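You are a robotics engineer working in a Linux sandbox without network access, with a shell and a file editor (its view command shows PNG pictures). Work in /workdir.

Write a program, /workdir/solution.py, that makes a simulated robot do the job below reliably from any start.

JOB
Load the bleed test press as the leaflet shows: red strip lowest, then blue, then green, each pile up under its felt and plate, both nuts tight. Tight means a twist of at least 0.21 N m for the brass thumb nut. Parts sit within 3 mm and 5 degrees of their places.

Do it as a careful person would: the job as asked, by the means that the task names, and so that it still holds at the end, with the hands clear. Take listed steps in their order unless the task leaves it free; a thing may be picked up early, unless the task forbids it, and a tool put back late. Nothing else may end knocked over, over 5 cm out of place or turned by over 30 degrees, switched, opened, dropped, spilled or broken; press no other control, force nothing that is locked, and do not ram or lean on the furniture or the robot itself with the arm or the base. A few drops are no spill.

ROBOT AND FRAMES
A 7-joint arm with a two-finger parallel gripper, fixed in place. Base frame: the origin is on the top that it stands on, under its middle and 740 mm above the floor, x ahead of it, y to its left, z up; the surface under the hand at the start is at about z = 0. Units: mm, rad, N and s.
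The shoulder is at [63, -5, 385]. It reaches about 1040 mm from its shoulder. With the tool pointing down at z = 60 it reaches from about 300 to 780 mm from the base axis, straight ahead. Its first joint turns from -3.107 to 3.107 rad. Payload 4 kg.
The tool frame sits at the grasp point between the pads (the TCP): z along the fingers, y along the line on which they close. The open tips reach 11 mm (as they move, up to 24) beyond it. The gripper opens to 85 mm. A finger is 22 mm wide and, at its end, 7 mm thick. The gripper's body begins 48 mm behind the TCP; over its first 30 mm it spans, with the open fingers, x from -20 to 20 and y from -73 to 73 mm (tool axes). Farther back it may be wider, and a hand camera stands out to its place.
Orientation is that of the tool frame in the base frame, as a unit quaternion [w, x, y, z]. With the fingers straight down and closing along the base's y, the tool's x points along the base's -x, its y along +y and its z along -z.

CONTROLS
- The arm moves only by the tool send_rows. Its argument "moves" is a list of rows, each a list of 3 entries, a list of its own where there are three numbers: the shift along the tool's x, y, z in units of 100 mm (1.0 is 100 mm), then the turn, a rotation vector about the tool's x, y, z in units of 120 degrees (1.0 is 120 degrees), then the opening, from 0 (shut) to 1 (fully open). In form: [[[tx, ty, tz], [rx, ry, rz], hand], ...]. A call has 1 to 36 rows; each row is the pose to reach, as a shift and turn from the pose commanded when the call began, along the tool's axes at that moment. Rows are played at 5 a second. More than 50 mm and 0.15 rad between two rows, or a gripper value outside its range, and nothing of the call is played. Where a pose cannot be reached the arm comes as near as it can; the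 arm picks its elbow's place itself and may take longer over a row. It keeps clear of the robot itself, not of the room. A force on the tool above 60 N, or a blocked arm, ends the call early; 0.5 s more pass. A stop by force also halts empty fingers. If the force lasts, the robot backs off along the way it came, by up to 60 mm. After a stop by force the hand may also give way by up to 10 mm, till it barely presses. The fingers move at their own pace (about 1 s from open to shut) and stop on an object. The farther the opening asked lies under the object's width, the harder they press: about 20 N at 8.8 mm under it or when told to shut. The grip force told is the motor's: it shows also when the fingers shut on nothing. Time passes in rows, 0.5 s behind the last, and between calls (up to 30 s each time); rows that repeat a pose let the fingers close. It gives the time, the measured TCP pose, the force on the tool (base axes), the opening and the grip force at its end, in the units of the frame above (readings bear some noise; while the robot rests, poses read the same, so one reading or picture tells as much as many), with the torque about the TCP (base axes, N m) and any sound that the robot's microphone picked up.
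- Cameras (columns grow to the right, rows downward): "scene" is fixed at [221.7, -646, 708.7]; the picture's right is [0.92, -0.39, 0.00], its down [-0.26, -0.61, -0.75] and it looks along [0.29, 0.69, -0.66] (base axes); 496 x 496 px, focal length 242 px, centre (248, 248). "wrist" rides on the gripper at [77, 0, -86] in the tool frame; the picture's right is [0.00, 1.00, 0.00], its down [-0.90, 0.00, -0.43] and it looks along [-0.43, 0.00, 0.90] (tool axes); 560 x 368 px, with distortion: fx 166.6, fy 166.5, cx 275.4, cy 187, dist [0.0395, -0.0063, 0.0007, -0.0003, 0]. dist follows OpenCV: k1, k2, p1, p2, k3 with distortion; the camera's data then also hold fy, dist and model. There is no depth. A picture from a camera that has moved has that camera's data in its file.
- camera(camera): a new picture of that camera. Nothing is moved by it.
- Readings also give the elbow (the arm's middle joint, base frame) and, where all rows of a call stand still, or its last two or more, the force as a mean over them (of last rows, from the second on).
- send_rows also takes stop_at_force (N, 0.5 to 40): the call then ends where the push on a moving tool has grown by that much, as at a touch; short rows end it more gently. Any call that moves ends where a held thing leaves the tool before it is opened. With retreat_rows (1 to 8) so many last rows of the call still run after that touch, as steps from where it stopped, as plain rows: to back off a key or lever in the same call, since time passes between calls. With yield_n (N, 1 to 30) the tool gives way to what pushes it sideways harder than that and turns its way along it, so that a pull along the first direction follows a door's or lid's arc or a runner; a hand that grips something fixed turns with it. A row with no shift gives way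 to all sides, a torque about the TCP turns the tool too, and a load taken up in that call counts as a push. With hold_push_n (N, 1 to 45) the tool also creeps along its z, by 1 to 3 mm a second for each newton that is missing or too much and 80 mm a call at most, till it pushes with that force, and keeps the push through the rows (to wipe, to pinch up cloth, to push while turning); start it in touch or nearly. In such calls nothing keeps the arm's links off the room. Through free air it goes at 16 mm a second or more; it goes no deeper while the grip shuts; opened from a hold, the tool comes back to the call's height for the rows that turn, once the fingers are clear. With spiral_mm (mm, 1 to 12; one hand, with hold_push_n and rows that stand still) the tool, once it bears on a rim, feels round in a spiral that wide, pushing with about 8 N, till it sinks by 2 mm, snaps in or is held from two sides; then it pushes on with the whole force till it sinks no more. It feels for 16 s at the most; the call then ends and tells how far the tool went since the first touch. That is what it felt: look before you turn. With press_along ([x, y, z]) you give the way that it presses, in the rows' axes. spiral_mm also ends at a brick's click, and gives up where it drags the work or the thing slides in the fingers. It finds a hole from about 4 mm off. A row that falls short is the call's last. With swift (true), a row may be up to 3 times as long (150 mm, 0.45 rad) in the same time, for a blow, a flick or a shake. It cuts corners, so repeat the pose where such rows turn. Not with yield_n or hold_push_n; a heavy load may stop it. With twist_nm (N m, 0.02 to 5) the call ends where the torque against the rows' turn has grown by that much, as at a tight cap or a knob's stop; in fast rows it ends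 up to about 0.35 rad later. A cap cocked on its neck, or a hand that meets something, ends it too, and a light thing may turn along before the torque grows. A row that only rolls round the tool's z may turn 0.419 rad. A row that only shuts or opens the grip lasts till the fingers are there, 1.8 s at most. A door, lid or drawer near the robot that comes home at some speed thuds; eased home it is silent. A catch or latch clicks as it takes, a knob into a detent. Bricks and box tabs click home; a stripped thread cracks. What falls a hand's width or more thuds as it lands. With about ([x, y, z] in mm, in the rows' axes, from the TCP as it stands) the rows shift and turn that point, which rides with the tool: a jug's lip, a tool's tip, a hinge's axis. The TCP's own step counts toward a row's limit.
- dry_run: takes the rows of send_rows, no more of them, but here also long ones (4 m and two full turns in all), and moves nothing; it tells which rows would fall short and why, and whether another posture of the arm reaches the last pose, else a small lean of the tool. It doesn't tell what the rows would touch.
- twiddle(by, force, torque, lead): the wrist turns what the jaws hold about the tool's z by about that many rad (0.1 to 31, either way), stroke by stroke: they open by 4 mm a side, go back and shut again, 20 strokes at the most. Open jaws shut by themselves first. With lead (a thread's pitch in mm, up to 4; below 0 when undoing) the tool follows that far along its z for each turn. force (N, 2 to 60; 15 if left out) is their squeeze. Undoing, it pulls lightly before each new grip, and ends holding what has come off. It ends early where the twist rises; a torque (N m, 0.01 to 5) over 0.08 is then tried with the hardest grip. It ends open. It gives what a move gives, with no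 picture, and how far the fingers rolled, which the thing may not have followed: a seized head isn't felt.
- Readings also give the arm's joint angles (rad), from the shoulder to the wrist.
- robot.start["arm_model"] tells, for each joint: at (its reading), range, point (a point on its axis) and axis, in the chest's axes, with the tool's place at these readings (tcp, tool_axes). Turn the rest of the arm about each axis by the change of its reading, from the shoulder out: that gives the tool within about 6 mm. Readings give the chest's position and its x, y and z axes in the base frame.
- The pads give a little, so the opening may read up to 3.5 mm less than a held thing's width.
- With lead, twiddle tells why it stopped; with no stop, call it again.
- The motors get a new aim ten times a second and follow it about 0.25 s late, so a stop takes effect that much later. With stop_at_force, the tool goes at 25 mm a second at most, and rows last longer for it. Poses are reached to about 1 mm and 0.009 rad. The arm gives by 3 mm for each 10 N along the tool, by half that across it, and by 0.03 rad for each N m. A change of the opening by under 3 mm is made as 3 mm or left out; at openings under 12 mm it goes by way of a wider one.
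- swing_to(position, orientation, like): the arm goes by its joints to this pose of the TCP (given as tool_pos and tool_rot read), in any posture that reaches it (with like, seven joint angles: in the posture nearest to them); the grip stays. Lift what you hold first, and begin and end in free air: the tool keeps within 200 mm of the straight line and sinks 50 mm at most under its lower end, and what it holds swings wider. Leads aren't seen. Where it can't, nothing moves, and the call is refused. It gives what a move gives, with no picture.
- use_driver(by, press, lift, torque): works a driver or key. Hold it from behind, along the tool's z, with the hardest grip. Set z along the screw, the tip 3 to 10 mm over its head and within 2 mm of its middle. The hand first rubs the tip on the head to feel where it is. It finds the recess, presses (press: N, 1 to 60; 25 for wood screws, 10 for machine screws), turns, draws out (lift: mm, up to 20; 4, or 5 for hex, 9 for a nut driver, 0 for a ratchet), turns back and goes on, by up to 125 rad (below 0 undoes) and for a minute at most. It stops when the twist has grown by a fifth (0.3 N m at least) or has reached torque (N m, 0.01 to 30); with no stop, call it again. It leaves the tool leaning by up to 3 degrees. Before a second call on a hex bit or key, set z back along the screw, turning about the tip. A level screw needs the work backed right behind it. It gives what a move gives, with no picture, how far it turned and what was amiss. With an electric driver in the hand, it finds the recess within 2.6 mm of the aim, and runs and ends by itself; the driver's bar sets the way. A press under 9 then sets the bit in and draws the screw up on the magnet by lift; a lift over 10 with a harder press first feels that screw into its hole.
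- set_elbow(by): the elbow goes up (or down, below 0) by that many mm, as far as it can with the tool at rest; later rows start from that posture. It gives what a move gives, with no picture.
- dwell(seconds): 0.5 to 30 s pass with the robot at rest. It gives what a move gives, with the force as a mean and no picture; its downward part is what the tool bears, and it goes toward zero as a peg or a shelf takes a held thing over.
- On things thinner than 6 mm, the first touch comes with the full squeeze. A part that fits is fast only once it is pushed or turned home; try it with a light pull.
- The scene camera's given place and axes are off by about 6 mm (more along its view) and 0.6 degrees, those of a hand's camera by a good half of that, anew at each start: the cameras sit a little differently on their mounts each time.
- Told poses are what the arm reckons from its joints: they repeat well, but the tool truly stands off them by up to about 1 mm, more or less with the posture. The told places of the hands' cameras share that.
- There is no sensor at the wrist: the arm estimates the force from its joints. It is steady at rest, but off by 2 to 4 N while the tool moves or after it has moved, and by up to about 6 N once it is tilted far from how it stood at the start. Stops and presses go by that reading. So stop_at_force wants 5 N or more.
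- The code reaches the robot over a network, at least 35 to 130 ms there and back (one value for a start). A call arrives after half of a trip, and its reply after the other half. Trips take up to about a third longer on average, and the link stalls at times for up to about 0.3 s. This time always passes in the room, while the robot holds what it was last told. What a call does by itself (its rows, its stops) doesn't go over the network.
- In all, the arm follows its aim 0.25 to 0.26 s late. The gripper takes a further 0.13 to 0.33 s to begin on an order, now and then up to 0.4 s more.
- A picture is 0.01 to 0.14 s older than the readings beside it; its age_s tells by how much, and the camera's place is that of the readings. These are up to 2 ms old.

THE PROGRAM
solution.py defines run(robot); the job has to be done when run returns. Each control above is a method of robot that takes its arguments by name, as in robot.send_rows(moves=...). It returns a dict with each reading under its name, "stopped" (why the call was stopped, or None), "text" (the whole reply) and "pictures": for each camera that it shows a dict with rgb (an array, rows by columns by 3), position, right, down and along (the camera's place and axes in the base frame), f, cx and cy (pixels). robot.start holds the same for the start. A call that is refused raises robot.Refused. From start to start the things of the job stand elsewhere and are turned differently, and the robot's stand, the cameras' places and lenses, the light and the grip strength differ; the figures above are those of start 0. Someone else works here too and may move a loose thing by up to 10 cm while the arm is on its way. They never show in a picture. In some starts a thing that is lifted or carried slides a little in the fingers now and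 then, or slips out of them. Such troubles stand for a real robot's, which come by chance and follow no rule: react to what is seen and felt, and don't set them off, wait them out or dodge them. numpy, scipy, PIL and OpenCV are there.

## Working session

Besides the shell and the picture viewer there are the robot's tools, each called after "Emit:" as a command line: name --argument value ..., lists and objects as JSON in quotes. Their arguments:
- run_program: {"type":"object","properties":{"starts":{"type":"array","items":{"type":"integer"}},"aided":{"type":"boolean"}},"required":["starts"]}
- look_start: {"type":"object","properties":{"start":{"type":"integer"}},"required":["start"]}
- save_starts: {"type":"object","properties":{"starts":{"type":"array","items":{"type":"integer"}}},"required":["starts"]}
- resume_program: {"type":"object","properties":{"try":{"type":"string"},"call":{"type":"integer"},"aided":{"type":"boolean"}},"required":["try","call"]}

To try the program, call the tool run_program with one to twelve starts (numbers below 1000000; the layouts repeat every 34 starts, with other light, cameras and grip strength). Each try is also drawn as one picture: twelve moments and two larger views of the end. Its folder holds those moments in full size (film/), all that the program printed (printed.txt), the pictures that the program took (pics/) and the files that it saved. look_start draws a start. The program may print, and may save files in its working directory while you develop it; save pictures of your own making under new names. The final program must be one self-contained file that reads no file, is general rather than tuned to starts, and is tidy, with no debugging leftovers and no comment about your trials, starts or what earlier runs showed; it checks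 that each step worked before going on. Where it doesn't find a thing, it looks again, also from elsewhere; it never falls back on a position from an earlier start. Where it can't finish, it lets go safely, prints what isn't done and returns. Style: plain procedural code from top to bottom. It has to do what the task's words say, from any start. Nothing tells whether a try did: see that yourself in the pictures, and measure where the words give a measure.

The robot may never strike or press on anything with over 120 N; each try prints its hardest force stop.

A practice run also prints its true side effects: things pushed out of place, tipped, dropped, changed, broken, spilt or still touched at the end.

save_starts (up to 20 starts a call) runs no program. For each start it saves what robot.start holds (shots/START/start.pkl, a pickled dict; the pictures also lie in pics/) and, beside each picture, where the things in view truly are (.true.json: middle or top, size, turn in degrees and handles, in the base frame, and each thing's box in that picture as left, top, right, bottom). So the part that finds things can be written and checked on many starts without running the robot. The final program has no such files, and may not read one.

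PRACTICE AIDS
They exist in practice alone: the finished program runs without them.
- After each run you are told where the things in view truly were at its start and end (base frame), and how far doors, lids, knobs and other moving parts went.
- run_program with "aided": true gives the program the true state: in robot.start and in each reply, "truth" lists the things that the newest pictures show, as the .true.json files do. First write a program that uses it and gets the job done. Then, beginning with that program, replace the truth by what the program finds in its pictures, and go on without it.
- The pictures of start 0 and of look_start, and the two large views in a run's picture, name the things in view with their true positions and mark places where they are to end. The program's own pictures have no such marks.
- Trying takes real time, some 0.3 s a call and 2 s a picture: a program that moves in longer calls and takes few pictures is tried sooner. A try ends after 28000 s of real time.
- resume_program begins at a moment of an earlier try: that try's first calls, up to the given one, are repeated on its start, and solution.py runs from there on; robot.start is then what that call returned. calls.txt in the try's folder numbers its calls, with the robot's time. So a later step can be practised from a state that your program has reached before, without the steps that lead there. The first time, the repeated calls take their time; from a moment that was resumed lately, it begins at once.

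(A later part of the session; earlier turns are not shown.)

```bash
cd /workdir; cat src/b_arm.py src/e_plan.py src/z_debug.py; cat build.sh nuts.py
```

```text
# ---------------------------------------------------------------- the arm and the room

def read_arm_model(start):
    model = start["arm_model"]
    chest = shift(*start["chest position"])
    chest[:3, :3] = np.transpose(start["chest axes"])
    tool = shift(*model["tcp"])
    tool[:3, :3] = Rotation.from_matrix(np.transpose(model["tool_axes"])).as_matrix()
    axes = np.array(model["axis"]) @ chest[:3, :3].T
    return Record(at=np.array(model["at"]), limits=np.array(model["range"]), tool=chest @ tool,
                  points=carry(chest, np.array(model["point"])), axes=axes / np.linalg.norm(axes, axis=1)[:, None])


def forward(joints):
    """Tool poses, joint points and joint axes for rows of joint angles."""
    arm = job.arm
    pose = np.tile(np.eye(4), (len(joints), 1, 1))
    points, axes = [], []
    for point, axis, angle in zip(arm.points, arm.axes, (joints - arm.at).T):
        points.append(pose[:, :3, :3] @ point + pose[:, :3, 3])
        axes.append(pose[:, :3, :3] @ axis)
        link = np.tile(np.eye(4), (len(joints), 1, 1))
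        link[:, :3, :3] = Rotation.from_rotvec(angle[:, None] * axis).as_matrix()
        link[:, :3, 3] = point - link[:, :3, :3] @ point
        pose = pose @ link
    return pose @ arm.tool, np.stack(points, 1), np.stack(axes, 1)


def inverse(poses, joints=None):
    """Joint angles for tool poses, and which are safely in reach.

    They follow on from the given angles; with none given, the elbow is up and the wrist untwisted.
    """
    low, high = (job.arm.limits + np.outer([0.1, 0.1, 0.1, 0.0, 0.1, 0.1, 0.2], [1, -1])).T
    low[3], high[3] = 0.3, high[3] - 0.05
    pull, steps = np.zeros(7), 10
    if joints is None:
        wrist = poses[:, :3, 3] - 310 * poses[:, :3, 2] - job.arm.points[0]
        joints = np.tile([0.0, 0.6, 0.0, 1.7, 0.0, 0.7, 0.0], (len(poses), 1))
        joints[:, 0] = np.arctan2(wrist[:, 1], wrist[:, 0])
        joints[:, 6] = wrap(yaw_of(poses) - joints[:, 0])
        pull[[2, 4]], steps = (0.5, 0.15), 22
    for step in range(steps):
        joints = np.clip(joints, low, high)
        tool, points, axes = forward(joints)
        error = np.c_[(poses[:, :3, 3] - tool[:, :3, 3]) / 300,
                      Rotation.from_matrix(poses[:, :3, :3] @ np.swapaxes(tool[:, :3, :3], 1, 2)).as_rotvec()]
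        gain = np.concatenate([np.cross(axes, tool[:, None, :3, 3] - points) / 300, axes], 2)
        drift = -pull * joints * (step < 14)
        error -= np.einsum("nij,ni->nj", gain, drift)
        damped = np.swapaxes(gain, 1, 2) @ gain + 0.003 * np.eye(6)
        change = drift + (gain @ np.linalg.solve(damped, error[..., None]))[..., 0]
        joints = joints + np.clip(change, -0.4, 0.4)
    return joints, np.linalg.norm(error, axis=1) < 0.003


def tip_reach(opening):
    """How far the finger tips stand out beyond the TCP."""
    return np.interp(opening, [0, 12.5, 28.5, 40.6, 56.6, 68.2, 85], [24.1, 24.4, 23.8, 22.5, 19.7, 16.8, 10.9])


def hand_balls(opening):
    """The hand as balls (x, y, z, radius) in the tool frame."""
    tip, half = tip_reach(opening), opening / 2
    side = [(x, half + 3.5, tip - back, 4) for x in (-7, 0, 7) for back in (4, 13, 22, 31)]
    side += [(0, half + 14, tip - 48, 16), (0, half + 25, tip - 55, 14), (0, half / 2 + 43, -55, 16),
             (0, 57, -70, 17), (0, 20, -68, 20), (-46, 10, -100, 20), (58, 25, -175, 25)]
    middle = [(0, 0, -68, 20), (84, 0, -101, 24), (55, 0, -115, 20), (0, 0, -112, 41), (0, 0, -155, 47),
              (0, 0, -205, 47), (0, 0, -255, 47)]
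    return np.vstack([side, np.array(side) * [1, -1, 1, 1], middle])


def load_balls(kind, grasp):
    """A held part as balls in the tool frame."""
    length, width, _ = KINDS[kind].size
    rim = [(x * (length / 2 - 3), y * (width / 2 - 3), 3) for x in np.linspace(-1, 1, 9) for y in (-1, 0, 1)]
    return np.c_[carry(inv(grasp), np.array(rim)), np.ones(len(rim))]


def block(pose, length, width, low, high):
    return pose @ shift(z=(low + high) / 2), np.array([length, width, high - low]) / 2


def fixed_blocks():
    """The robot's stand and the leaflet."""
    blocks = [block(shift(20, 46), 206, 348, 68, 102), block(shift(60), 90, 90, 100, 430),
              block(shift(-47, 167), 60, 60, 100, 1500)]
    blocks += [block(turn(z=k * np.pi / 6), 212, 58, 0, 70) for k in range(6)]
    if job.leaflet is not None:
        blocks.append(block(job.leaflet @ turn(x=-LEAFLET_LEAN) @ shift(y=60), 460, 130, 0, 305))
    return blocks


def post_blocks():
    return [block(job.press @ shift(x), 9, 9, 0, POST_TOP) for x in (-POST_X, POST_X)]


def press_blocks():
    """The press with what lies in it."""
    if job.press is None:
        return []
    nuts = [block(job.press @ shift(x), 28, 28, 0, POST_TOP + 2) for x in job.nutted]
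    rib = [block(job.press, 58, 14, 0, job.level + 16)] if job.stacked == len(STACK) else []
    return [block(job.press, 160, 85, 0, 12), block(job.press, 144, 56, 0, job.level - 19)] + post_blocks() + nuts + rib


def part_block(kind, pose, margin=0.0):
    length, width, height = KINDS[kind].size
    return block(pose, length + 2 * margin, width + 2 * margin, 0, height + 16 * (kind == "bar"))


def loose_blocks(part):
    """The other parts that still lie about and, for a part that lies lower than they, the boards."""
    return [part_block(other.kind, other.pose) for other in job.parts if other is not part] + job.boards * bool(part.pose[2, 3] < 5)


def gaps(centres, radii, blocks):
    """For each row of balls, the least distance to the blocks."""
    least = np.full(len(centres), np.inf)
    for pose, half in blocks:
        out = np.abs(carry(inv(pose), centres)) - half
        distance = np.linalg.norm(np.maximum(out, 0), axis=-1) + np.minimum(out.max(-1), 0)
        least = np.minimum(least, (distance - radii).min(-1))
    return least


def clearance(joints, balls, blocks):
    """For each posture, the least distance of the arm, the hand and its load from the room."""
    tool, points, _ = forward(joints)
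    links = [points[:, a] + part * (points[:, b] - points[:, a])
             for a, b, parts in ((1, 3, (0.4, 0.6, 0.8)), (3, 5, (0, 0.25, 0.5, 0.75, 1))) for part in parts]
    return np.minimum(gaps(np.stack(links, 1), 48, blocks), gaps(carry(tool, balls[:, :3]), balls[:, 3], blocks))


def rate_paths(paths, *pairs):
    """A cost for each path of tool poses (infinite where it can't be taken) and the posture at its start.

    Each pair gives balls in the tool frame and the blocks of which they have to keep clear.
    """
    paths = np.array(paths)
    first, able = inverse(paths[:, 0])
    joints, least, strain = first, np.full(len(paths), np.inf), np.zeros(len(paths))
    for k in range(paths.shape[1]):
        following, reached = inverse(paths[:, k], joints)
        able &= reached
        between = np.linspace(joints, following, 4)[1:, able].reshape(-1, 7)
        for balls, blocks in pairs if able.any() else ():
            least[able] = np.minimum(least[able], clearance(between, balls, blocks).reshape(3, -1).min(0))
        joints = following
        strain = np.maximum(strain, np.abs(joints[:, [2, 4, 6]]) ** 2 @ [3.0, 1.0, 1.0]
                            + 40 * np.maximum(0.6 - joints[:, 3], 0) + 60 * np.maximum(joints[:, 3] - 2.4, 0))
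    return np.where(able & (least > 1.5), strain + 1.5 * np.maximum(12 - least, 0), np.inf), first


# ---------------------------------------------------------------- planning a part's way
# A grasp is the tool's pose in the frame of the part that it holds.

def grasp_on(part, lean, along):
    """A grasp as deep as the part's bed allows: one that lies on another part is taken no deeper than its underside."""
    spec, underside = KINDS[part.kind], part.pose[2, 3]
    tip = max(spec.tip, -1 - underside if underside < 19.5 else 0.8) + 10 * abs(np.sin(lean))
    return shift(along, 0, tip) @ turn(y=lean) @ DOWN @ shift(z=-tip_reach(spec.width))


def centred(grasp):
    """A grasp without the shift and the turns that the jaws take out."""
    return shift(grasp[0, 3], 0, grasp[2, 3]) @ turn(y=np.arctan2(-grasp[0, 2], -grasp[2, 2])) @ DOWN


def tip_height(kind, grasp):
    """How high the lowest corner of the finger tips is over the held part's underside."""
    reach = tip_reach(KINDS[kind].width)
    return carry(grasp, np.array([(-10, 0, reach), (10, 0, reach)]))[:, 2].min()


def facings(kind):
    """The turns that leave a part the same."""
    count = 12 if kind == "nut" else 2
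    return [turn(z=2 * np.pi * k / count) for k in range(count)]


def facing_like(kind, pose, other):
    return min((pose @ facing for facing in facings(kind)), key=lambda pose: abs(yaw_of(inv(other) @ pose)))


def pick_path(pose, grasp, sidestep):
    """From the height of travel down to a part, with a step along it where something overhangs."""
    aside = pose @ shift(sidestep, 0, 22)
    return [shift(z=max(TRAVEL_Z - aside[2, 3], 25)) @ aside @ grasp, shift(z=14) @ aside @ grasp,
            pose @ shift(z=22) @ grasp, pose @ grasp]


def away_from_leaflet():
    """The side of the press, as a sign along its y, that is free."""
    return -np.sign((inv(job.press) @ job.leaflet)[1, 3])


def place_path(pose, grasp):
    """From beside the press, where the camera sees both it and the held part, to the part's place."""
    above = shift(z=TRAVEL_Z - pose[2, 3]) @ pose @ grasp
    return [shift(*BESIDE * away_from_leaflet() * job.press[:3, 1]) @ above, above, pose @ grasp]


def plan_place(kind, seat, grasp):
    seats = [seat, seat @ HALF_TURN]
    paths = [place_path(job.press @ seat, grasp) for seat in seats]
    costs, joints = rate_paths(paths, (hand_balls(KINDS[kind].width + 10), fixed_blocks() + press_blocks()))
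    best = np.argmin(costs)
    return Record(cost=costs[best], path=paths[best], joints=joints[best], seat=seats[best])


def plan_pick(part, grasp):
    at_press = apart(part.pose, job.press) < 135
    options = [(facing, sidestep) for facing in facings(part.kind) for sidestep in (0, 20, -20, 40, -40, 70, -70)
               if not (at_press and sidestep)]
    paths = [pick_path(part.pose @ facing, grasp, sidestep) for facing, sidestep in options]
    hand = hand_balls(KINDS[part.kind].width + 16)
    costs, joints = rate_paths(paths, (hand, fixed_blocks() + press_blocks() + loose_blocks(part)),
                               (hand[hand[:, 3] > 10], [block(shift(), 4000, 4000, -100, 0)]),
                               (load_balls(part.kind, grasp), fixed_blocks() + post_blocks() * (not at_press)))
    costs += [abs(sidestep) / 20 for _, sidestep in options]
    best = np.argmin(costs)
    facing, sidestep = options[best]
    return Record(cost=costs[best], path=paths[best], joints=joints[best], facing=facing, sidestep=sidestep, grasp=grasp)


def plan_move(part, seat):
    """The way to take a part so that it can go to its seat, leaning the hand no more than the arm needs."""
    alongs = {"plate": (0, 15, -15, 30, -30), "bar": (0, 12, -12), "nut": (0,)}.get(part.kind, (0, 12, -12, 24, -24))
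    holds = sorted((0.6 * abs(lean) + 0.4 * abs(along), lean, along) for lean in range(-44, 45, 4) for along in alongs)
    best = Record(cost=np.inf)
    for effort, lean, along in holds:
        if effort > best.cost - 3:
            break
        plan = plan_pick(part, grasp_on(part, np.radians(lean), along))
        plan.cost += effort
        if plan.cost < best.cost:
            plan.cost += plan_place(part.kind, seat, plan.grasp).cost
            best = min(best, plan, key=lambda plan: plan.cost)
    return best


# ======================= DEBUG (development builds only)
import pickle, time, inspect, traceback
np.set_printoptions(precision=1, suppress=True, linewidth=200)
DBG = Record(views=[], t=0, truth=[], reply=None, events=[], log=open('log.txt', 'w'), rng=None)
NM = {'red carpet strip': 'red strip', 'blue carpet strip': 'blue strip', 'green carpet strip': 'green strip', 'white felt pad': 'felt', 'clear press plate': 'plate', 'blue pressure bar': 'bar', 'brass thumb nut': 'nut', 'bleed test press': 'press'}
def fp(p): return '(%.1f %.1f %.1f y%.1f t%.1f)' % (*p[:3, 3], np.degrees(yaw_of(p)), np.degrees(np.arccos(min(1, abs(p[2, 2])))))
def near(kind, pose):
    if kind not in KINDS: return ''
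    c = (pose @ shift(z=KINDS[kind].size[2] / 2))[:3, 3]
    T = [t for t in DBG.truth if NM.get(t['name']) == kind]
    if not T: return ''
    t = min(T, key=lambda t: np.linalg.norm(t['centre'] - c))
    d = pose[:3, :3].T @ (c - t['centre'])
    return 'err[%.1f %.1f z%.1f y%.1f] tilt %s' % (d[0], d[1], c[2] - t['centre'][2] + {'bar': 8, 'press': 46}.get(kind, 0), 0 if kind == 'nut' else np.degrees(wrap(yaw_of(pose) - np.radians(t['yaw']), np.pi)), t['tilt'])
def say(*a): print('%6.1f' % DBG.t, *a, flush=True, file=DBG.log)
def by(n=2): return inspect.stack()[n].function
_note = note
def note(reply):
    DBG.t = reply['t']; DBG.reply = reply; r = _note(reply)
    if reply['stopped'] or 'out of reach' in reply['text']: say('  STOP', str(reply['stopped'])[:60], fp(job.tool), 'F', reply['ft_force'], 'T', reply['ft_torque'][2], 'op', reply['opening'], 'REACH' * ('out of reach' in reply['text']), [f.function for f in inspect.stack()[3:5]])
    for k in reply:
        if 'sound' in k or 'heard' in k: say('  SOUND', reply[k])
    return r
def look(camera='wrist'):
    r = job.robot.camera(camera=camera); pic = r['pictures'][camera]; DBG.truth = r.get('truth', [])
    rec = dict(pic=pic, opening=job.opening if camera == 'wrist' else None, tool=job.tool, truth=DBG.truth, t=DBG.t, by=[f.function for f in inspect.stack()[1:7]], job={k: v for k, v in vars(job).items() if k != 'robot'})
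    rec['pic'] = dict(pic, rgb=cv2.imencode('.png', pic['rgb'])[1])
    pickle.dump(rec, open('v%03d.pkl' % len(DBG.views), 'wb')); DBG.views.append(1)
    v = as_view(pic, camera == 'wrist'); v.n = len(DBG.views) - 1
    return v
_fit = fit
def fit(views, kind, pose, *a, **k):
    r = _fit(views, kind, pose, *a, **k)
    who = [f.function for f in inspect.stack()[1:4] if f.function not in ('see_part', 'see_press', '<listcomp>')][0]
    if who != 'search_near' or r.merit > 0.25: say('  fit', who, kind, 'v', getattr(views[-1], 'n', '?'), fp(r.pose), 's%.2f m%.2f' % (r.share, r.merit), near(kind, r.pose))
    return r
def wrapf(name, report):
    f = globals()[name]
    def g(*a, **k):
        r = f(*a, **k); report(r, *a, **k); return r
    globals()[name] = g
wrapf('spot', lambda r, views, kind, centre, span, *a: span > 200 and say('  spot', kind, ' '.join('%.2f(%d,%d)' % (s, *p[:2, 3]) for s, p in r)))
wrapf('plan_move', lambda r, part, seat: say('PLAN', part.kind, 'NONE' if r.cost == np.inf else 'cost %.0f lean %.0f along %.0f side %d' % (r.cost, np.degrees(np.arcsin(-r.grasp[0, 2])), (r.grasp @ shift(z=22))[0, 3], r.sidestep), fp(part.pose)))
wrapf('travel', lambda r, pose, joints=None, *a: (not r or joints is not None and np.abs(joints - job.joints).max() > 0.15) and say('  TRAVEL', r, fp(pose), 'want', joints, 'got', job.joints))
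wrapf('measure_hold', lambda r, view, part: say('  hold', fp(job.tool @ inv(part.grasp)), near(part.kind, job.tool @ inv(part.grasp)), 'tip %.1f op %.1f' % (tip_height(part.kind, part.grasp), job.opening)))
wrapf('find_leaflet', lambda r, views: say('  leaflet', fp(r @ shift(y=96)), [(t['centre'], t['yaw']) for t in DBG.truth if t['name'] == 'leaflet'], 'eye', job.eye[:3, 3]))
wrapf('tighten', lambda r, x, tw: say('NUT', x, tw, r, 'q', job.joints, DBG.reply['text'].split('fingers rolled')[-1][:24].replace('\n', ' '), nut_truth(x) if DBG.truth else ''))
wrapf('work_down', lambda r, part, place, h, *a: (r is None or apart(r, place) > 0.1) and say('WORK', h, None if r is None else (inv(place) @ r)[:2, 3]))
wrapf('pick_up', lambda r, part, seat: say('PICK', part.kind, r, 'op', job.opening, 'grip', DBG.reply['grip_force'], 'tip %.1f' % tip_height(part.kind, part.grasp) if r else ''))
wrapf('put_in', lambda r, part, seat: say('PUT', part.kind, r))
wrapf('lies_right', lambda r, part, seat: r or say('ASKEW', part.kind))
wrapf('find_again', lambda r, part, views: (say('FOUND', part.kind, fp(part.pose), near(part.kind, part.pose)), DBG.events.append('%s@%d' % (part.kind, DBG.t))))
wrapf('survey_press', lambda r: say('SURVEY', fp(job.press), near('press', job.press)))
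wrapf('askew_top', lambda r, views, w: r is not None and say('TOP ASKEW', fp(r.pose)))
def nut_truth(x):
    look(); p = (job.press @ shift(x))[:2, 3]
    return [(t['centre'][2], t['yaw']) for t in DBG.truth if 'nut' in t['name'] and np.linalg.norm(t['centre'][:2] - p) < 9], [t['yaw'] for t in DBG.truth if t['name'] == 'bleed test press']
_run = run
def run(robot):
    DBG.rng = np.random.default_rng(int(abs(robot.start['tool_pos'][0] * 10 + robot.start['pictures']['wrist']['rgb'].sum())))
    try:
        _run(robot)
    except Exception: print(traceback.format_exc()[-700:])
    print('t=%d' % DBG.t, *DBG.events)
#!/bin/bash
cd /workdir; if [ "$1" = final ]; then cat src/[a-y]_*.py > solution.py; else cat src/[a-z]_*.py > solution.py; fi; python3 -c "import ast;ast.parse(open('/workdir/solution.py').read())"; wc -l solution.py
from dev import *
run=int(sys.argv[1])
for s in map(int,sys.argv[2:]):
    print('==',s)
    for n in range(len(glob.glob(rundir((run,s))+'/v*.pkl'))):
        r=pickle.load(open(rundir((run,s))+f'/v{n:03d}.pkl','rb')); T=r['truth']
        pr=[t for t in T if t['name']=='bleed test press']
        if not pr or not r['job']['nutted']: continue
        P=shift(*pr[0]['centre'][:2])@turn(z=np.radians(pr[0]['yaw']))
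        N=sorted([(round((inv(P)@np.r_[t['centre'],1])[0]),t['centre'][2],t['yaw'],t['tilt']) for t in T if 'nut' in t['name'] and t['centre'][2]>50 and t['centre'][2]<115])
        B=[(t['centre'][2],t['tilt']) for t in T if 'bar' in t['name']]
        print(n,r['t'],r['by'][0][:9],r['by'][2][:8],pr[0]['centre'][:2],pr[0]['yaw'],N,B,{k:round(float(v),1) for k,v in r['job']['nutted'].items()})
```

```bash
cd /workdir; cat src/d_see.py src/d_tfit.py; cat dev.py sv.py tr.py rel.py
```

```text
# ---------------------------------------------------------------- pictures

def seat_of(picture):
    pose = shift(*picture["position"])
    pose[:3, :3] = Rotation.from_matrix(np.c_[picture["right"], picture["down"], picture["along"]]).as_matrix()
    return pose


def as_view(picture, on_hand):
    """A picture with its camera, its colours scaled to the table's. The hand's camera goes by the tool's pose."""
    rgb = picture["rgb"][..., :3].astype(np.float32)
    light = rgb.sum(-1)
    rgb /= np.median(rgb[light >= np.median(light)], axis=0)
    return Record(rgb=rgb, on_hand=on_hand, pose=job.tool if on_hand else seat_of(picture),
                  opening=job.opening if on_hand else None, centre=np.array([picture["cx"], picture["cy"]]),
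                  focal=np.array([picture["f"], picture.get("fy", picture["f"])]), dist=picture.get("dist", np.zeros(5)))


def look(camera="wrist"):
    return as_view(job.robot.camera(camera=camera)["pictures"][camera], camera == "wrist")


def camera_pose(view):
    return view.pose @ job.eye if view.on_hand else view.pose


def project(view, points):
    local = carry(inv(camera_pose(view)), points)
    x, y = np.moveaxis(np.clip(local[..., :2] / np.maximum(local[..., 2:], 1e-3), -2.5, 2.5), -1, 0)
    k1, k2, p1, p2, k3 = view.dist
    r2 = x * x + y * y
    gain = 1 + r2 * (k1 + r2 * (k2 + r2 * k3))
    bent = [x * gain + 2 * p1 * x * y + p2 * (r2 + 2 * x * x), y * gain + p1 * (r2 + 2 * y * y) + 2 * p2 * x * y]
    return np.stack(bent, -1) * view.focal + view.centre


def in_sight(view, points, blocks=()):
    """Which points the picture shows, with neither the fingers nor the blocks in front."""
    pixels = project(view, points)
    seen = np.all((pixels > 4) & (pixels < np.array(view.rgb.shape[1::-1]) - 5), -1)
    if view.opening is not None:
        tip, half = tip_reach(view.opening), min(view.opening / 2, 28)
        front, left, right, palm = project(view, carry(view.pose, np.array(
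            [(14, 0, tip), (-11, 1 - half, tip), (-11, half - 1, tip), (20, 0, -56)])))
        across, down = np.moveaxis(pixels, -1, 0)
        seen &= (down < front[1]) | (down < palm[1]) & (across > left[0]) & (across < right[0])
    for pose, half in blocks:
        start = carry(inv(pose), camera_pose(view)[None, :3, 3])
        way = carry(inv(pose), points) - start + 1e-9
        one, other = (-half - start) / way, (half - start) / way
        seen &= np.maximum(np.minimum(one, other).max(-1), 0) > np.minimum(np.maximum(one, other).min(-1), 1)
    return seen


def sample(image, pixels):
    pixels = pixels.astype(np.float32)
    return cv2.remap(image, pixels[..., 0], pixels[..., 1], cv2.INTER_LINEAR, borderMode=cv2.BORDER_REPLICATE)


def ramp(value, low, high):
    return np.clip((value - low) / (high - low), 0, 1)


def likeness(kind, rgb):
    """How well colours suit a kind of thing, from 0 to 1."""
    light = rgb.mean(-1)
    red, green, blue = np.moveaxis(rgb / (3 * light[..., None] + 0.1), -1, 0)
    if kind == "red strip":
        return ramp(red - np.maximum(green, blue), 0.04, 0.14)
    if kind == "green strip":
        return ramp(green - np.maximum(red, blue), 0.015, 0.06)
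    if kind in ("blue strip", "bar"):
        return ramp(blue - np.maximum(red, green), 0.04, 0.09)
    if kind == "nut":
        return ramp(np.minimum(red, green) - blue, 0.04, 0.11)
    if kind == "plate":
        return ramp(green - red, 0.012, 0.026) * ramp(blue - green, 0.06, 0.04) * ramp(light, 0.4, 0.55)
    if kind == "fingers":
        return ramp(light, 0.8, 0.5)
    return ramp(light, 0.55, 0.8) * ramp(np.abs(green - red), 0.03, 0.018) * ramp(np.abs(blue - red), 0.08, 0.05)


# ---------------------------------------------------------------- finding things roughly

def from_above(views, kind, centre, span, height, blocks):
    """Maps, in 2 mm cells of a level plane, of the likeness to a kind and of the direction of edges."""
    steps = np.arange(-span, span + 1, 2.0)
    points = np.stack(np.broadcast_arrays(centre[0] + steps, centre[1] + steps[:, None], height), -1)
    weight = 1e-3
    total = weight * np.reshape([likeness(kind, np.ones(3)), 0, 0], (3, 1, 1))  # what no view shows counts as bare table
    for view in views:
        rgb = sample(view.rgb, project(view, points))
        seen = in_sight(view, points[::3, ::3], blocks).astype(np.float32)
        seen = cv2.resize(seen, rgb.shape[:2]) / np.sum((points - camera_pose(view)[:3, 3]) ** 2, -1) * 1e6
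        dx, dy = (cv2.Sobel(rgb, -1, *order) / 8 for order in ((1, 0), (0, 1)))
        xx, yy, xy = (cv2.GaussianBlur((a * b).sum(-1), (0, 0), 0.8) for a, b in ((dx, dx), (dy, dy), (dx, dy)))
        energy = xx + yy + 0.001
        total = total + seen * np.array([likeness(kind, rgb), (xx - yy) / energy, 2 * xy / energy])
        weight = weight + seen
    return points, (total / weight).astype(np.float32)


def match(maps, kind, yaw):
    """How well a thing at this yaw suits each cell: its colour inside, none of it around, and edges on its outline."""
    length, width = KINDS[kind].rim[:2]
    steps = np.arange(-(length // 4 + 12), length // 4 + 13) * 2.0
    u = np.abs(steps * np.cos(yaw) + steps[:, None] * np.sin(yaw))
    v = np.abs(steps[:, None] * np.cos(yaw) - steps * np.sin(yaw))
    out = np.hypot(u, v) - length / 2 if kind == "nut" else np.maximum(u - length / 2, v - width / 2)
    inside, around = out < -1, (out > 1) & (out < 8)
    colour = inside / inside.sum() - around / around.sum() * (kind != "press")
    colour = cv2.filter2D(maps[0], -1, colour)
    if kind == "nut":
        return colour
    outline = 0
    for a, b, _ in [KINDS[kind].rim] + [PRESS_MARK] * (kind == "press"):
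        outline = outline + 1.5 * ramp(np.abs(u - a / 2), 3, 0) * (v < b / 2) - ramp(np.abs(v - b / 2), 3, 0) * (u < a / 2)
    edges = cv2.filter2D(np.cos(2 * yaw) * maps[1] + np.sin(2 * yaw) * maps[2], -1, outline / np.abs(outline).sum())
    return edges * (0.5 + 0.5 * colour) if kind == "press" else colour * (0.6 + 0.4 * edges)


def spot(views, kind, centre, span, underside, blocks=(), count=1):
    """The best places for a kind of thing around a centre, as (score, pose)."""
    length, width, height = KINDS[kind].size
    points, maps = from_above(views, kind, centre, span + length // 2 + 10, underside + height, blocks)
    yaws = [0.0] if kind == "nut" else np.radians(np.arange(0, 180, 4))
    scores = np.array([match(maps, kind, yaw) for yaw in yaws])
    best = np.where(np.linalg.norm(points[..., :2] - centre[:2], axis=-1) <= span, scores.max(0), -1)
    found = []
    for _ in range(count):
        cell = np.unravel_index(np.argmax(best), best.shape)
        pose = shift(*points[cell][:2], underside) @ turn(z=yaws[np.argmax(scores[:, cell[0], cell[1]])])
        found.append((best[cell], pose))
        local = np.abs(carry(inv(pose), points))
        best[(local[..., 0] < 0.9 * length) & (local[..., 1] < 0.9 * width)] = -1
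    return found


# ---------------------------------------------------------------- measuring things closely
# An outline is a table of points and their directions; it runs clockwise round a thing, seen from above.

def line(start, end, count, margin=0.08):
    way = np.subtract(end, start)
    return np.array([np.r_[start + part * way, way / np.linalg.norm(way)] for part in np.linspace(margin, 1 - margin, count)])


def rectangle(length, width, z):
    corners = [(x * length / 2, y * width / 2, z) for x, y in ((-1, 1), (1, 1), (1, -1), (-1, -1), (-1, 1))]
    return np.vstack([line(start, end, count) for start, end, count in zip(corners, corners[1:], (12, 8, 12, 8))])


def circle(x, z, radius, count, sense=1):
    angles = np.arange(count) * 2 * np.pi / count
    return np.array([(x + radius * c, radius * s, z, sense * s, -sense * c, 0) for c, s in zip(np.cos(angles), np.sin(angles))])


def finger_outline():
    """The edges of the fully open finger tips, in the tool frame."""
    front, rear, inner, outer, tip = FINGER
    corners = [(rear, inner, tip - 32), (rear, inner, tip), (front, inner, tip), (front, outer, tip), (front, outer, tip - 10)]
    one = np.vstack([line(start, end, count, 0.25) for start, end, count in zip(corners, corners[1:], (6, 5, 6, 3))])
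    return np.vstack([one, one * [1, -1, 1, -1, 1, -1]])


def outline(kind, camera):
    """A thing's rim as seen from a point of its frame, and the holes or drawn lines within it."""
    if kind == "fingers":
        return finger_outline(), []
    spec = KINDS[kind]
    if kind == "press":
        return rectangle(*spec.rim), [rectangle(*PRESS_MARK)] * (not job.stacked)
    rows, lower = (circle(0, z, length / 2, 24) if kind == "nut" else rectangle(length, width, z)
                   for length, width, z in (spec.rim, (*spec.size[:2], spec.foot)))
    facing = np.cross(rows[:, 3:], camera - rows[:, :3])[:, 2] > 0
    rows[facing] = lower[facing]
    return rows, [circle(x, z, 4.4, 10, -1) for x, z in spec.holes]


def edges_in(view, kind, pose, blocks):
    """The points of a thing's outline that a view shows, with their outward normals in the picture."""
    rim, within = outline(kind, (inv(pose) @ camera_pose(view))[:3, 3])
    rows = np.vstack([rim] + within)
    points = carry(pose, rows[:, :3])
    seen = in_sight(view, points, blocks)
    along = project(view, carry(pose, rows[:, :3] + 0.1 * rows[:, 3:])) - project(view, points)
    across = along[:, ::-1] * [1, -1] / (np.linalg.norm(along, axis=1)[:, None] + 1e-9)
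    sides = np.round(np.arctan2(rows[:, 4], rows[:, 3]) / (np.pi / 2)) % 4
    return Record(view=view, kind=kind, points=rows[seen, :3], across=across[seen], sides=sides[seen],
                  on_rim=(np.arange(len(rows)) < len(rim))[seen])


def seek_edges(edges, pose, reach):
    """Near each point of an outline, note the pixel of the clearest edge, best one at which the thing's colour ends."""
    pixels, across = project(edges.view, carry(pose, edges.points)), edges.across
    offsets = np.arange(-reach - 2.5, reach + 2.6, 0.25)
    normal = pixels[:, None] + offsets[:, None] * across[:, None]
    profile = np.mean([sample(edges.view.rgb, normal + k * (across[:, ::-1] * [1, -1])[:, None]) for k in (-1.5, -0.5, 0.5, 1.5)], 0)
    step = 4 * np.linalg.norm(gaussian_filter1d(profile, 2.4, axis=1, order=1), axis=-1)
    ridge = 16 * gaussian_filter1d(profile.mean(-1), 3, axis=1, order=2)
    strength = np.where(edges.on_rim[:, None] | (edges.kind != "press"), step, ridge)
    alike = likeness(edges.kind, profile)
    ending = np.maximum(alike[:, 2:-18] - alike[:, 18:-2], 0) * (edges.kind != "press")
    before, at, after = strength[:, 9:-11], strength[:, 10:-10], strength[:, 11:-9]
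    peaks = (at >= before) & (at >= after) & (at > 0.012)
    best = np.arange(len(at)), np.argmax(peaks * at * (0.4 + ending), 1)
    between = 0.125 * (before - after)[best] / np.minimum((before - 2 * at + after)[best], -1e-9)
    edges.found, edges.coloured = peaks[best], alike[:, :8].max(1) > 0.2
    edges.pixels = pixels + ((offsets[10:-10][best[1]] + between) * edges.found)[:, None] * across


def misfit(edges, pose):
    off = np.sum((project(edges.view, carry(pose, edges.points)) - edges.pixels) * edges.across, 1)
    return np.where(edges.found, off, 2.0)


def fit(views, kind, pose, slack, blocks=(), reaches=(3, 2, 1.5), fingers=None):
    """Fit a thing's outline to the edges in the views.

    slack is how far each of its three shifts and three turns (degrees) may be off. With a view of the fingers,
    the hand camera's seat is fitted as well. share is the part of the ends, or of the sides, that lies on edges;
    merit is less than that where a side lacks the thing's colour.
    """
    scale = np.r_[slack, np.array([4, 4, 6, 0.3, 0.3, 0.3]) * (fingers is not None)] * np.tile(DEGREES, 2)
    free, values, eye = scale > 0, np.zeros(12), job.eye
    for reach in reaches:
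        outlines = [edges_in(view, kind, pose @ nudge(values[:6]), blocks) for view in views]
        outlines = [edges for edges in outlines if len(edges.points)]
        for edges in outlines:
            seek_edges(edges, pose @ nudge(values[:6]), reach)
        if sum(edges.found.sum() for edges in outlines) < 8:
            return Record(pose=pose, share=0.0, merit=0.0)
        hand = [] if fingers is None else [edges_in(fingers, "fingers", np.eye(4), ())] * 4
        for edges in hand:
            seek_edges(edges, np.eye(4), reach)

        def errors(guess):
            values[free] = guess * scale[free]
            job.eye = eye @ nudge(values[6:])
            now = pose @ nudge(values[:6])
            return np.concatenate([misfit(edges, now) for edges in outlines] + [misfit(edges, np.eye(4)) for edges in hand])

        def cost(guess):
            error = errors(guess) / 0.55
            return np.r_[np.sign(error) * np.sqrt(np.log1p(error ** 2)), guess]

        error = errors(least_squares(cost, values[free] / scale[free]).x)
    sides, on_rim, coloured = (np.concatenate([getattr(edges, name) for edges in outlines]) for name in ("sides", "on_rim", "coloured"))
    close = np.abs(error[:len(sides)]) < 0.9
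    share = min(close[sides % 2 == k].sum() / max(np.sum(sides % 2 == k), 4) for k in (0, 1))
    colour = min([1.0] + [1.5 * coloured[group].mean() for group in ((sides == k) & on_rim for k in range(4)) if group.sum() > 3])
    return Record(pose=pose @ nudge(values[:6]), share=share, merit=share * colour)


def best_outline(views, kind, pose, spread, blocks=()):
    """Of many poses spread about a given one, close in on that whose outline lies best on the views' edges."""
    outlines = [edges for edges in (edges_in(view, kind, pose, blocks) for view in views) if len(edges.points)]
    if not outlines:
        return pose
    random = np.random.default_rng(0)
    sixes = random.normal(size=(3000, 6)) * spread * DEGREES
    for blur in (1.6, 1.4, 1.2, 1.0, 0.8, 0.8):
        poses, score = pose @ nudge(sixes), -1.2 * np.log1p(np.sum((sixes / (spread * DEGREES + 1e-9)) ** 2, 1) / 2)
        for edges in outlines:
            soft = cv2.GaussianBlur(edges.view.rgb, (0, 0), blur)
            alike = cv2.GaussianBlur(likeness(kind, edges.view.rgb), (0, 0), blur)
            pixels, step = project(edges.view, carry(poses, edges.points)), blur * edges.across
            slope = np.linalg.norm(sample(soft, pixels + step / 2) - sample(soft, pixels - step / 2), axis=-1)
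            ending = sample(alike, pixels - step) - sample(alike, pixels + step)
            score = score + (slope / (slope + 0.04) + 0.8 * ending) @ (1.0 + 0.5 * (edges.sides % 2))
        best = sixes[np.argsort(-score)[:25]]
        scatter = random.normal(size=(800, 25)) @ (best - best.mean(0)) / 8 + random.normal(size=(800, 6)) * spread * DEGREES * (blur - 0.7) / 3
        sixes = np.vstack([best, np.repeat(best, 32, 0) + scatter])
    return pose @ nudge(best[0])


def find_leaflet(views):
    """The foot of the leaflet: it leans back beside the press, in the plane that shows its drawings."""
    along, up = np.arange(-450, 451, 6.0), np.arange(6, 190, 6.0)[:, None]
    sheet = np.stack(np.broadcast_arrays(along, 0, up), -1)
    lights = [cv2.GaussianBlur(np.minimum(view.rgb.mean(-1), 1.3), (0, 0), 1.2) for view in views]

    def contrast(light, seen):
        mean = cv2.GaussianBlur(light * seen, (0, 0), 4) / (cv2.GaussianBlur(seen, (0, 0), 4) + 1e-6)
        return np.float32(np.tanh(6 * (light - mean)) * seen)

    ink = np.any([(np.abs(along - x) < width / 2) & (np.abs(up - z) < height / 2) for x, z, width, height in DRAWINGS], 0)
    pattern = contrast(1.0 - 0.3 * ink, np.ones(ink.shape))[:, np.abs(along) < 210]

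    def best_along(foot):
        points = carry(foot @ turn(x=-LEAFLET_LEAN), sheet)
        seen = np.array([in_sight(view, points) for view in views], float)
        light = np.sum(seen * [sample(light, project(view, points)) for view, light in zip(views, lights)], 0)
        scores = cv2.matchTemplate(contrast(light / (seen.sum(0) + 1e-6), seen.max(0)), pattern, cv2.TM_CCORR)[0]
        return scores.max(), foot @ shift(6 * (np.argmax(scores) - len(scores) // 2))

    feet = [job.press @ turn(z=side) @ shift(y=y) @ turn(z=np.radians(yaw))
            for side in (0, np.pi) for y in range(120, 321, 10) for yaw in range(-15, 16, 5)]
    foot = max(map(best_along, feet), key=lambda found: found[0])[1]
    feet = [foot @ shift(y=y) @ turn(z=np.radians(yaw)) for y in range(-9, 10, 3) for yaw in range(-4, 5)]
    return max(map(best_along, feet), key=lambda found: found[0])[1]


import sys,time,os,glob,pickle
os.environ['OMP_NUM_THREADS']='1'
exec(''.join(open(f).read() for f in sorted(glob.glob('/workdir/src/[a-y]_*.py'))))
from kin0 import truth
np.set_printoptions(precision=2,suppress=True,linewidth=200)
NM={'red carpet strip':'red strip','blue carpet strip':'blue strip','green carpet strip':'green strip','white felt pad':'felt','clear press plate':'plate','blue pressure bar':'bar','brass thumb nut':'nut','bleed test press':'press'}
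PT=lambda t:shift(*t['centre'][:2],t['foot_top_z'][0])@turn(z=np.radians(t['yaw']))
def rundir(run): return glob.glob(f'/workdir/runs/{run:03d}_*' if isinstance(run,int) else f'/workdir/runs/{run[0]:03d}_start{run[1]}')[0]
def loadv(run,n):
    r=pickle.load(open(rundir(run)+f'/v{n:03d}.pkl','rb'))
    if r['pic']['rgb'].ndim<3: r['pic']['rgb']=cv2.imdecode(r['pic']['rgb'],-1)
    for k,v in r['job'].items(): setattr(job,k,v)
    job.tool=r['tool']
    if r['opening'] is not None: job.opening=r['opening']
    if np.linalg.norm(job.eye[:3,3])<40: job.eye=EYES.get(rundir(run),shift(76.8,0,-85.8)@turn(y=np.radians(-25.48))@turn(z=np.pi/2))
    v=as_view(r['pic'],r['opening'] is not None); v.raw=r['pic']['rgb'][...,:3]; v.truth=r['truth']; v.by=r['by']; v.t=r['t']; v.n=n
    return v
def crop(v,kind,pose,S=6,marks=True,pad=14,extra=None):
    L,W,H=KINDS[kind].size
    box=np.array([(x*L/2,y*W/2,z) for x in(-1,1) for y in (-1,1) for z in (0,H)])
    px=project(v,carry(pose,box)); lo=np.maximum(px.min(0)-pad,0).astype(int); hi=np.minimum(px.max(0)+pad,v.raw.shape[1::-1]).astype(int)
    im=cv2.resize(np.ascontiguousarray(v.raw[lo[1]:hi[1],lo[0]:hi[0]]),None,fx=S,fy=S,interpolation=cv2.INTER_CUBIC)
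    if marks:
        pts=edges_in(v,kind,pose,()).points if extra is None else extra
        for p in project(v,carry(pose,pts)):
            cv2.circle(im,tuple(((p-lo+0.5)*S).astype(int)),1,(255,255,0),-1)
    cv2.putText(im,str(v.n),(2,12),0,0.45,(255,255,255),1)
    return im
def sheet(ims,out,cols=2):
    h=max(i.shape[0] for i in ims);w=max(i.shape[1] for i in ims)
    rows=-(-len(ims)//cols);M=np.zeros((rows*h,cols*w,3),np.uint8)
    for k,i in enumerate(ims): M[k//cols*h:k//cols*h+i.shape[0],k%cols*w:k%cols*w+i.shape[1]]=i
    cv2.imwrite(out,M[...,::-1])
def tpose(v,kind,near=None):
    T=[t for t in v.truth if NM.get(t['name'])==kind]
    if near is not None: T.sort(key=lambda t:np.linalg.norm(np.array(t['centre'])-near[:3]))
    t=T[0]; return shift(*t['centre'][:2],t['centre'][2]-KINDS[kind].size[2]/2-{'bar':8,'press':46}.get(kind,0))@turn(z=np.radians(t['yaw']))
EYES=pickle.load(open('/workdir/eyes.pkl','rb')) if os.path.exists('/workdir/eyes.pkl') else {}
# sv.py run start n n n : sheet of views
from dev import *
run=(int(sys.argv[1]),int(sys.argv[2]))
ims=[]
for n in map(int,sys.argv[3:]):
    v=loadv(run,n); im=np.ascontiguousarray(v.raw); cv2.putText(im,f'{n} {v.t} {v.by[0]}',(2,12),0,0.45,(255,255,0),1); ims.append(im)
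sheet(ims,'pics/a.png',3 if len(ims)>4 else 2)
# tr.py run start kind : truth changes
from dev import *
run=(int(sys.argv[1]),int(sys.argv[2])); last=[]
for n in range(len(glob.glob(rundir(run)+'/v*.pkl'))):
    v=loadv(run,n)
    for t in v.truth:
        k=NM.get(t['name'],t['name'])
        if len(sys.argv)>3 and sys.argv[3] not in k: continue
        key=(k,np.array(t['centre']),t['tilt'],t['yaw'])
        if not any(l[0]==k and np.abs(l[1]-key[1]).max()<1.5 and abs(l[2]-key[2])<2 and (k=='nut' or abs(l[3]-key[3])<2) for l in last):
            if n>7: print(n,v.t,v.by[0][:10],k,t['centre'],'yaw',t['yaw'],'tilt',t['tilt'])
            last.append(key)
# rel.py RUN [starts]: in-press parts' true offsets from the press, at each change
from dev import *
run=int(sys.argv[1]); starts=list(map(int,sys.argv[2:])) or sorted(int(d.split('start')[1]) for d in glob.glob(f'runs/{run:03d}_*'))
for s in starts:
    P=None; last={}; out=[]; P0=None
    for n in range(len(glob.glob(rundir((run,s))+'/v*.pkl'))):
        r=pickle.load(open(rundir((run,s))+f'/v{n:03d}.pkl','rb')); T=r['truth']
        pr=[t for t in T if t['name']=='bleed test press']
        if not pr: continue
        P=shift(*pr[0]['centre'][:2])@turn(z=np.radians(pr[0]['yaw']))
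        if P0 is None: P0=P
        d=six_of(inv(P0)@P)/DEGREES
        if np.hypot(*d[:2])>2.1 or abs(d[5])>1.5: out.append('[v%d t%d PRESS %.0f %.0f y%.0f]'%(n,r['t'],d[0],d[1],d[5])); P0=P
        for t in T:
            k=NM.get(t['name'])
            if k and ('strip' in k or k=='felt'):
                o=(inv(P)@np.r_[t['centre'],1])[:3]
                if np.hypot(*o[:2])<40 and o[2]<90:
                    key=(k[:4],round((o[2]-20)/20)); y=wrap(t['yaw']-pr[0]['yaw'],180)
                    if key not in last or np.hypot(*(o[:2]-last[key][:2]))>1.5:
                        last[key]=o; out.append('%s%d v%d(%.0f %.0f y%.0f)%s'%(key[0],o[2],n,o[0],o[1],y,'!' if np.hypot(*o[:2])>2.4 else ''))
    print(s,' '.join(out))
```

```bash
cd /workdir; python3 nuts.py 21 11 6 12; awk '$1>600' runs/021_start11/log.txt | cut -c1-230
```

```text
== 11
61 551.3 look_at_n run_down [430.0, 250.0] 0.0 [(58, 103.0, 144.0, 0)] [(94.0, 0)] {58.0: 95.0}
62 661.1 look_at_n run_down [430.0, 250.0] 0.0 [(58, 97.0, 124.0, 0)] [(91.0, 0)] {58.0: 88.7}
63 683.3 locate g [430.0, 250.0] 0.0 [(58, 96.0, -39.0, 0)] [(91.0, 0)] {58.0: 89.2}
64 686.0 locate g [430.0, 250.0] 0.0 [] [(91.0, 0)] {58.0: 89.2}
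65 696.6 put_in bring [430.0, 250.0] 0.0 [(58, 96.0, -39.0, 0)] [(91.0, 0)] {58.0: 89.2}
66 717.0 look_at_n run_down [430.0, 250.0] 0.0 [(-58, 103.0, 148.0, 0), (58, 96.0, -39.0, 0)] [(91.0, 0)] {58.0: 89.2, -58.0: 95.0}
== 6
68 653.4 look_at_n run_down [430.0, -97.0] 0.0 [(58, 103.0, 105.0, 0)] [(94.0, 0)] {58.0: 95.0}
69 760.1 look_at_n run_down [430.0, -97.0] 0.0 [(58, 97.0, 80.0, 0)] [(91.0, 0)] {58.0: 88.7}
70 811.5 look_at_n run_down [430.0, -97.0] 0.0 [(58, 95.0, 151.0, 0)] [(96.0, 7)] {58.0: 88.9}
71 827.2 locate g [430.0, -97.0] 0.0 [(58, 95.0, 153.0, 0)] [(95.0, 7)] {58.0: 89.1}
72 830.1 locate g [430.0, -97.0] 0.0 [(58, 95.0, 153.0, 0)] [(95.0, 7)] {58.0: 89.1}
73 842.1 put_in bring [430.0, -97.0] 0.0 [(58, 95.0, 153.0, 0)] [(95.0, 7)] {58.0: 89.1}
74 862.3 look_at_n run_down [430.0, -97.0] 0.0 [(-58, 107.0, -127.0, 7), (58, 95.0, 153.0, 0)] [(95.0, 7)] {58.0: 89.1, -58.0: 95.0}
75 957.4 look_at_n run_down [430.0, -97.0] 0.0 [(-58, 100.0, -113.0, 0), (58, 95.0, 169.0, 0)] [(92.0, 3)] {58.0: 89.1, -58.0: 88.7}
76 1020.6 look_at_n run_down [430.0, -96.0] 0.0 [(-58, 97.0, -116.0, 0), (58, 95.0, -178.0, 1)] [(91.0, 1)] {58.0: 89.1, -58.0: 88.8}
77 1045.4 look_at_n tighten [430.0, -96.0] -1.0 [(-58, 96.0, -26.0, 0), (58, 95.0, -177.0, 0)] [(90.0, 0)] {58.0: 89.1, -58.0: 89.1}
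78 1080.5 look_at_n tighten [430.0, -96.0] -1.0 [(-58, 96.0, -26.0, 0), (58, 95.0, -177.0, 0)] [(90.0, 0)] {58.0: 89.6, -58.0: 89.1}
79 1101.7 nut_truth g [430.0, -96.0] -1.0 [(-58, 96.0, -26.0, 0), (58, 95.0, -176.0, 0)] [(90.0, 0)] {58.0: 89.7, -58.0: 89.1}
80 1107.5 look_at_n tighten [430.0, -96.0] -1.0 [(-58, 96.0, -26.0, 0), (58, 95.0, -176.0, 0)] [(90.0, 0)] {58.0: 89.7, -58.0: 89.1}
81 1128.3 nut_truth g [430.0, -96.0] -1.0 [(-58, 96.0, -26.0, 0), (58, 95.0, -175.0, 0)] [(90.0, 0)] {58.0: 89.7, -58.0: 89.6}
82 1134.1 look_at_n tighten [430.0, -96.0] -1.0 [(-58, 96.0, -26.0, 0), (58, 95.0, -175.0, 0)] [(90.0, 0)] {58.0: 89.7, -58.0: 89.6}
83 1152.1 nut_truth g [430.0, -96.0] -1.0 [(-58, 96.0, -26.0, 0), (58, 95.0, -174.0, 0)] [(90.0, 0)] {58.0: 90.0, -58.0: 89.6}
84 1157.9 look_at_n tighten [430.0, -96.0] -1.0 [(-58, 96.0, -26.0, 0), (58, 95.0, -174.0, 0)] [(90.0, 0)] {58.0: 90.0, -58.0: 89.6}
85 1179.1 nut_truth g [430.0, -96.0] -1.0 [(-58, 96.0, -24.0, 0), (58, 95.0, -169.0, 0)] [(90.0, 0)] {58.0: 90.0, -58.0: 89.7}
== 12
61 608.6 look_at_n run_down [191.0, -544.0] 135.0 [(58, 103.0, -58.0, 0)] [(90.0, 0)] {58.0: 95.0}
62 718.3 look_at_n run_down [191.0, -544.0] 135.0 [(58, 97.0, -77.0, 0)] [(91.0, 0)] {58.0: 88.7}
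63 731.3 locate g [191.0, -544.0] 135.0 [(58, 97.0, -77.0, 0)] [(91.0, 0)] {58.0: 89.0}
64 734.3 locate g [191.0, -544.0] 135.0 [(58, 97.0, -77.0, 0)] [(91.0, 0)] {58.0: 89.0}
65 744.8 put_in bring [191.0, -544.0] 135.0 [(58, 97.0, -77.0, 0)] [(91.0, 0)] {58.0: 89.0}
66 762.5 look_at_n run_down [191.0, -544.0] 135.0 [(-58, 103.0, 83.0, 0), (58, 97.0, -77.0, 0)] [(91.0, 0)] {58.0: 89.0, -58.0: 95.0}
67 777.8 look_at_n run_down [191.0, -544.0] 135.0 [(-58, 103.0, 83.0, 0), (58, 97.0, -77.0, 0)] [(91.0, 0)] {58.0: 89.0, -58.0: 95.0}
68 789.6 look_at_n run_down [191.0, -544.0] 135.0 [(-58, 103.0, 83.0, 0), (58, 97.0, -77.0, 0)] [(91.0, 0)] {58.0: 89.0, -58.0: 95.0}
69 804.9 look_at_n run_down [191.0, -544.0] 135.0 [(-58, 103.0, 83.0, 0), (58, 97.0, -77.0, 0)] [(91.0, 0)] {58.0: 89.0, -58.0: 95.0}
70 820.1 look_at_n run_down [191.0, -544.0] 135.0 [(-58, 103.0, 83.0, 0), (58, 97.0, -77.0, 0)] [(91.0, 0)] {58.0: 89.0, -58.0: 95.0}
 661.1   fit follow_press press v 62 (430.6 249.7 0.0 y0.1 t0.0) s1.00 m1.00 err[0.6 -0.3 z0.0 y0.1] tilt 0
 661.1   fit look_at_nut nut v 62 (488.8 250.2 89.8 y0.1 t0.0) s0.78 m0.78 err[0.8 0.2 z0.8 y0.0] tilt 0
 679.2 PLAN nut cost 0 lean -0 along 0 side 0 (434.4 121.2 0.0 y0.0 t0.0)
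 683.3   fit locate nut v 63 (435.4 121.4 0.0 y0.0 t0.0) s0.81 m0.81 err[0.4 0.4 z0.0 y0.0] tilt 0
 683.3 PLAN nut cost 0 lean -0 along 0 side 0 (435.4 121.4 0.0 y0.0 t0.0)
 686.0   fit locate nut v 64 (434.9 121.4 0.0 y0.0 t0.0) s0.75 m0.75 err[-0.1 0.4 z0.0 y0.0] tilt 0
 694.0 PICK nut True op 27.9 grip 21.4 tip 2.5
 696.6   fit measure_hold nut v 65 (374.9 131.8 135.2 y0.1 t1.4) s1.00 m1.00 err[2.7 -0.2 z3.2 y0.0] tilt 0
 696.6   fit measure_hold nut v 65 (372.0 131.9 132.0 y0.1 t0.0) s1.00 m1.00 err[-0.0 -0.1 z0.0 y0.0] tilt 0
 696.6   hold (372.0 131.8 132.0 y0.1 t0.0) err[-0.0 -0.2 z0.0 y0.0] tilt 0 tip 2.3 op 27.9
 696.6   fit follow_press press v 65 (429.9 249.0 0.0 y-0.1 t0.0) s0.80 m0.80 err[-0.1 -1.0 z0.0 y-0.1] tilt 0
 710.1   STOP stopped in row 8: the force on the tool changed by as much a (372.1 249.9 121.4 y0.2 t0.1) F [0.7, -2.3, -0.4] T -0.07 op 27.9  ['lower_onto_posts', 'put_in']
 712.8 PUT nut True
 717.0   fit follow_press press v 66 (429.8 250.3 0.0 y-0.1 t0.0) s0.50 m0.50 err[-0.2 0.3 z0.0 y-0.1] tilt 0
 717.0   fit look_at_nut nut v 66 (372.2 250.4 96.2 y0.1 t0.0) s0.69 m0.69 err[0.2 0.4 z1.2 y0.0] tilt 0
 803.8   STOP stopped in row 2: the held thing left the tool; the commande (362.6 252.1 146.7 y122.8 t1.6) F [0.0, -2.1, -2.2] T -0.09 op 0.0  ['rise', 'let_go']
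```

```bash
cd /workdir; ls runs/021_start11 | head -30; ls runs/021_start11/film; tail -90 runs/021_start11/calls.txt | cut -c1-200
```

```text
calls.txt
film
film.png
log.txt
pics
printed.txt
solution.py
v000.pkl
v001.pkl
v002.pkl
v003.pkl
v004.pkl
v005.pkl
v006.pkl
v007.pkl
v008.pkl
v009.pkl
v010.pkl
v011.pkl
v012.pkl
v013.pkl
v014.pkl
v015.pkl
v016.pkl
v017.pkl
v018.pkl
v019.pkl
v020.pkl
v021.pkl
v022.pkl
00_0s.png
01_25s.png
02_63s.png
03_102s.png
04_147s.png
05_184s.png
06_257s.png
07_325s.png
08_449s.png
09_556s.png
10_728s.png
11_805s.png
373 647.9 s send_rows
374 650.7 s send_rows
375 654.3 s send_rows
376 655.3 s send_rows
377 656.5 s send_rows
378 658.8 s swing_to
379 661.1 s swing_to
380 661.2 s camera
381 663.2 s send_rows
382 665.9 s send_rows
383 666.7 s send_rows
384 667.5 s send_rows
385 668.3 s send_rows
386 669.0 s send_rows
387 670.6 s send_rows
388 673.4 s send_rows
389 676.8 s send_rows
390 677.6 s send_rows
391 679.2 s send_rows
392 681.2 s swing_to
393 683.3 s swing_to
394 683.4 s camera
395 684.4 s swing_to
396 686.0 s send_rows
397 686.0 s camera
398 689.3 s send_rows
399 690.1 s send_rows
400 691.9 s send_rows
401 694.0 s send_rows
402 696.6 s swing_to
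403 696.7 s camera
404 699.1 s send_rows
405 700.2 s send_rows
406 701.0 s send_rows
407 701.8 s send_rows
408 702.5 s send_rows
409 703.3 s send_rows
410 707.8 s send_rows
411 710.1 s send_rows
412 711.9 s send_rows
413 712.8 s send_rows
414 714.4 s send_rows
415 717.0 s swing_to
416 717.1 s camera
417 718.9 s send_rows
418 721.3 s send_rows
419 722.1 s send_rows
420 722.8 s send_rows
421 723.6 s send_rows
422 725.4 s send_rows
423 728.0 s send_rows
424 731.4 s send_rows
425 732.1 s send_rows
426 733.9 s send_rows
427 736.5 s send_rows
428 739.7 s send_rows
429 740.5 s send_rows
430 741.3 s send_rows
431 742.0 s send_rows
432 743.8 s send_rows
433 746.4 s send_rows
434 750.0 s send_rows
435 751.6 s send_rows
436 754.2 s send_rows
437 757.6 s send_rows
438 758.4 s send_rows
439 760.1 s send_rows
440 762.7 s send_rows
441 766.1 s send_rows
442 766.9 s send_rows
443 767.6 s send_rows
444 769.2 s send_rows
445 771.9 s send_rows
446 775.3 s send_rows
447 776.9 s send_rows
448 779.6 s send_rows
449 782.8 s send_rows
450 784.6 s send_rows
451 787.1 s send_rows
452 790.5 s send_rows
453 792.1 s send_rows
454 794.7 s send_rows
455 798.3 s send_rows
456 799.0 s send_rows
457 799.8 s send_rows
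458 800.6 s send_rows
459 801.3 s send_rows
460 802.9 s send_rows
461 803.8 s send_rows
462 805.0 s send_rows
```

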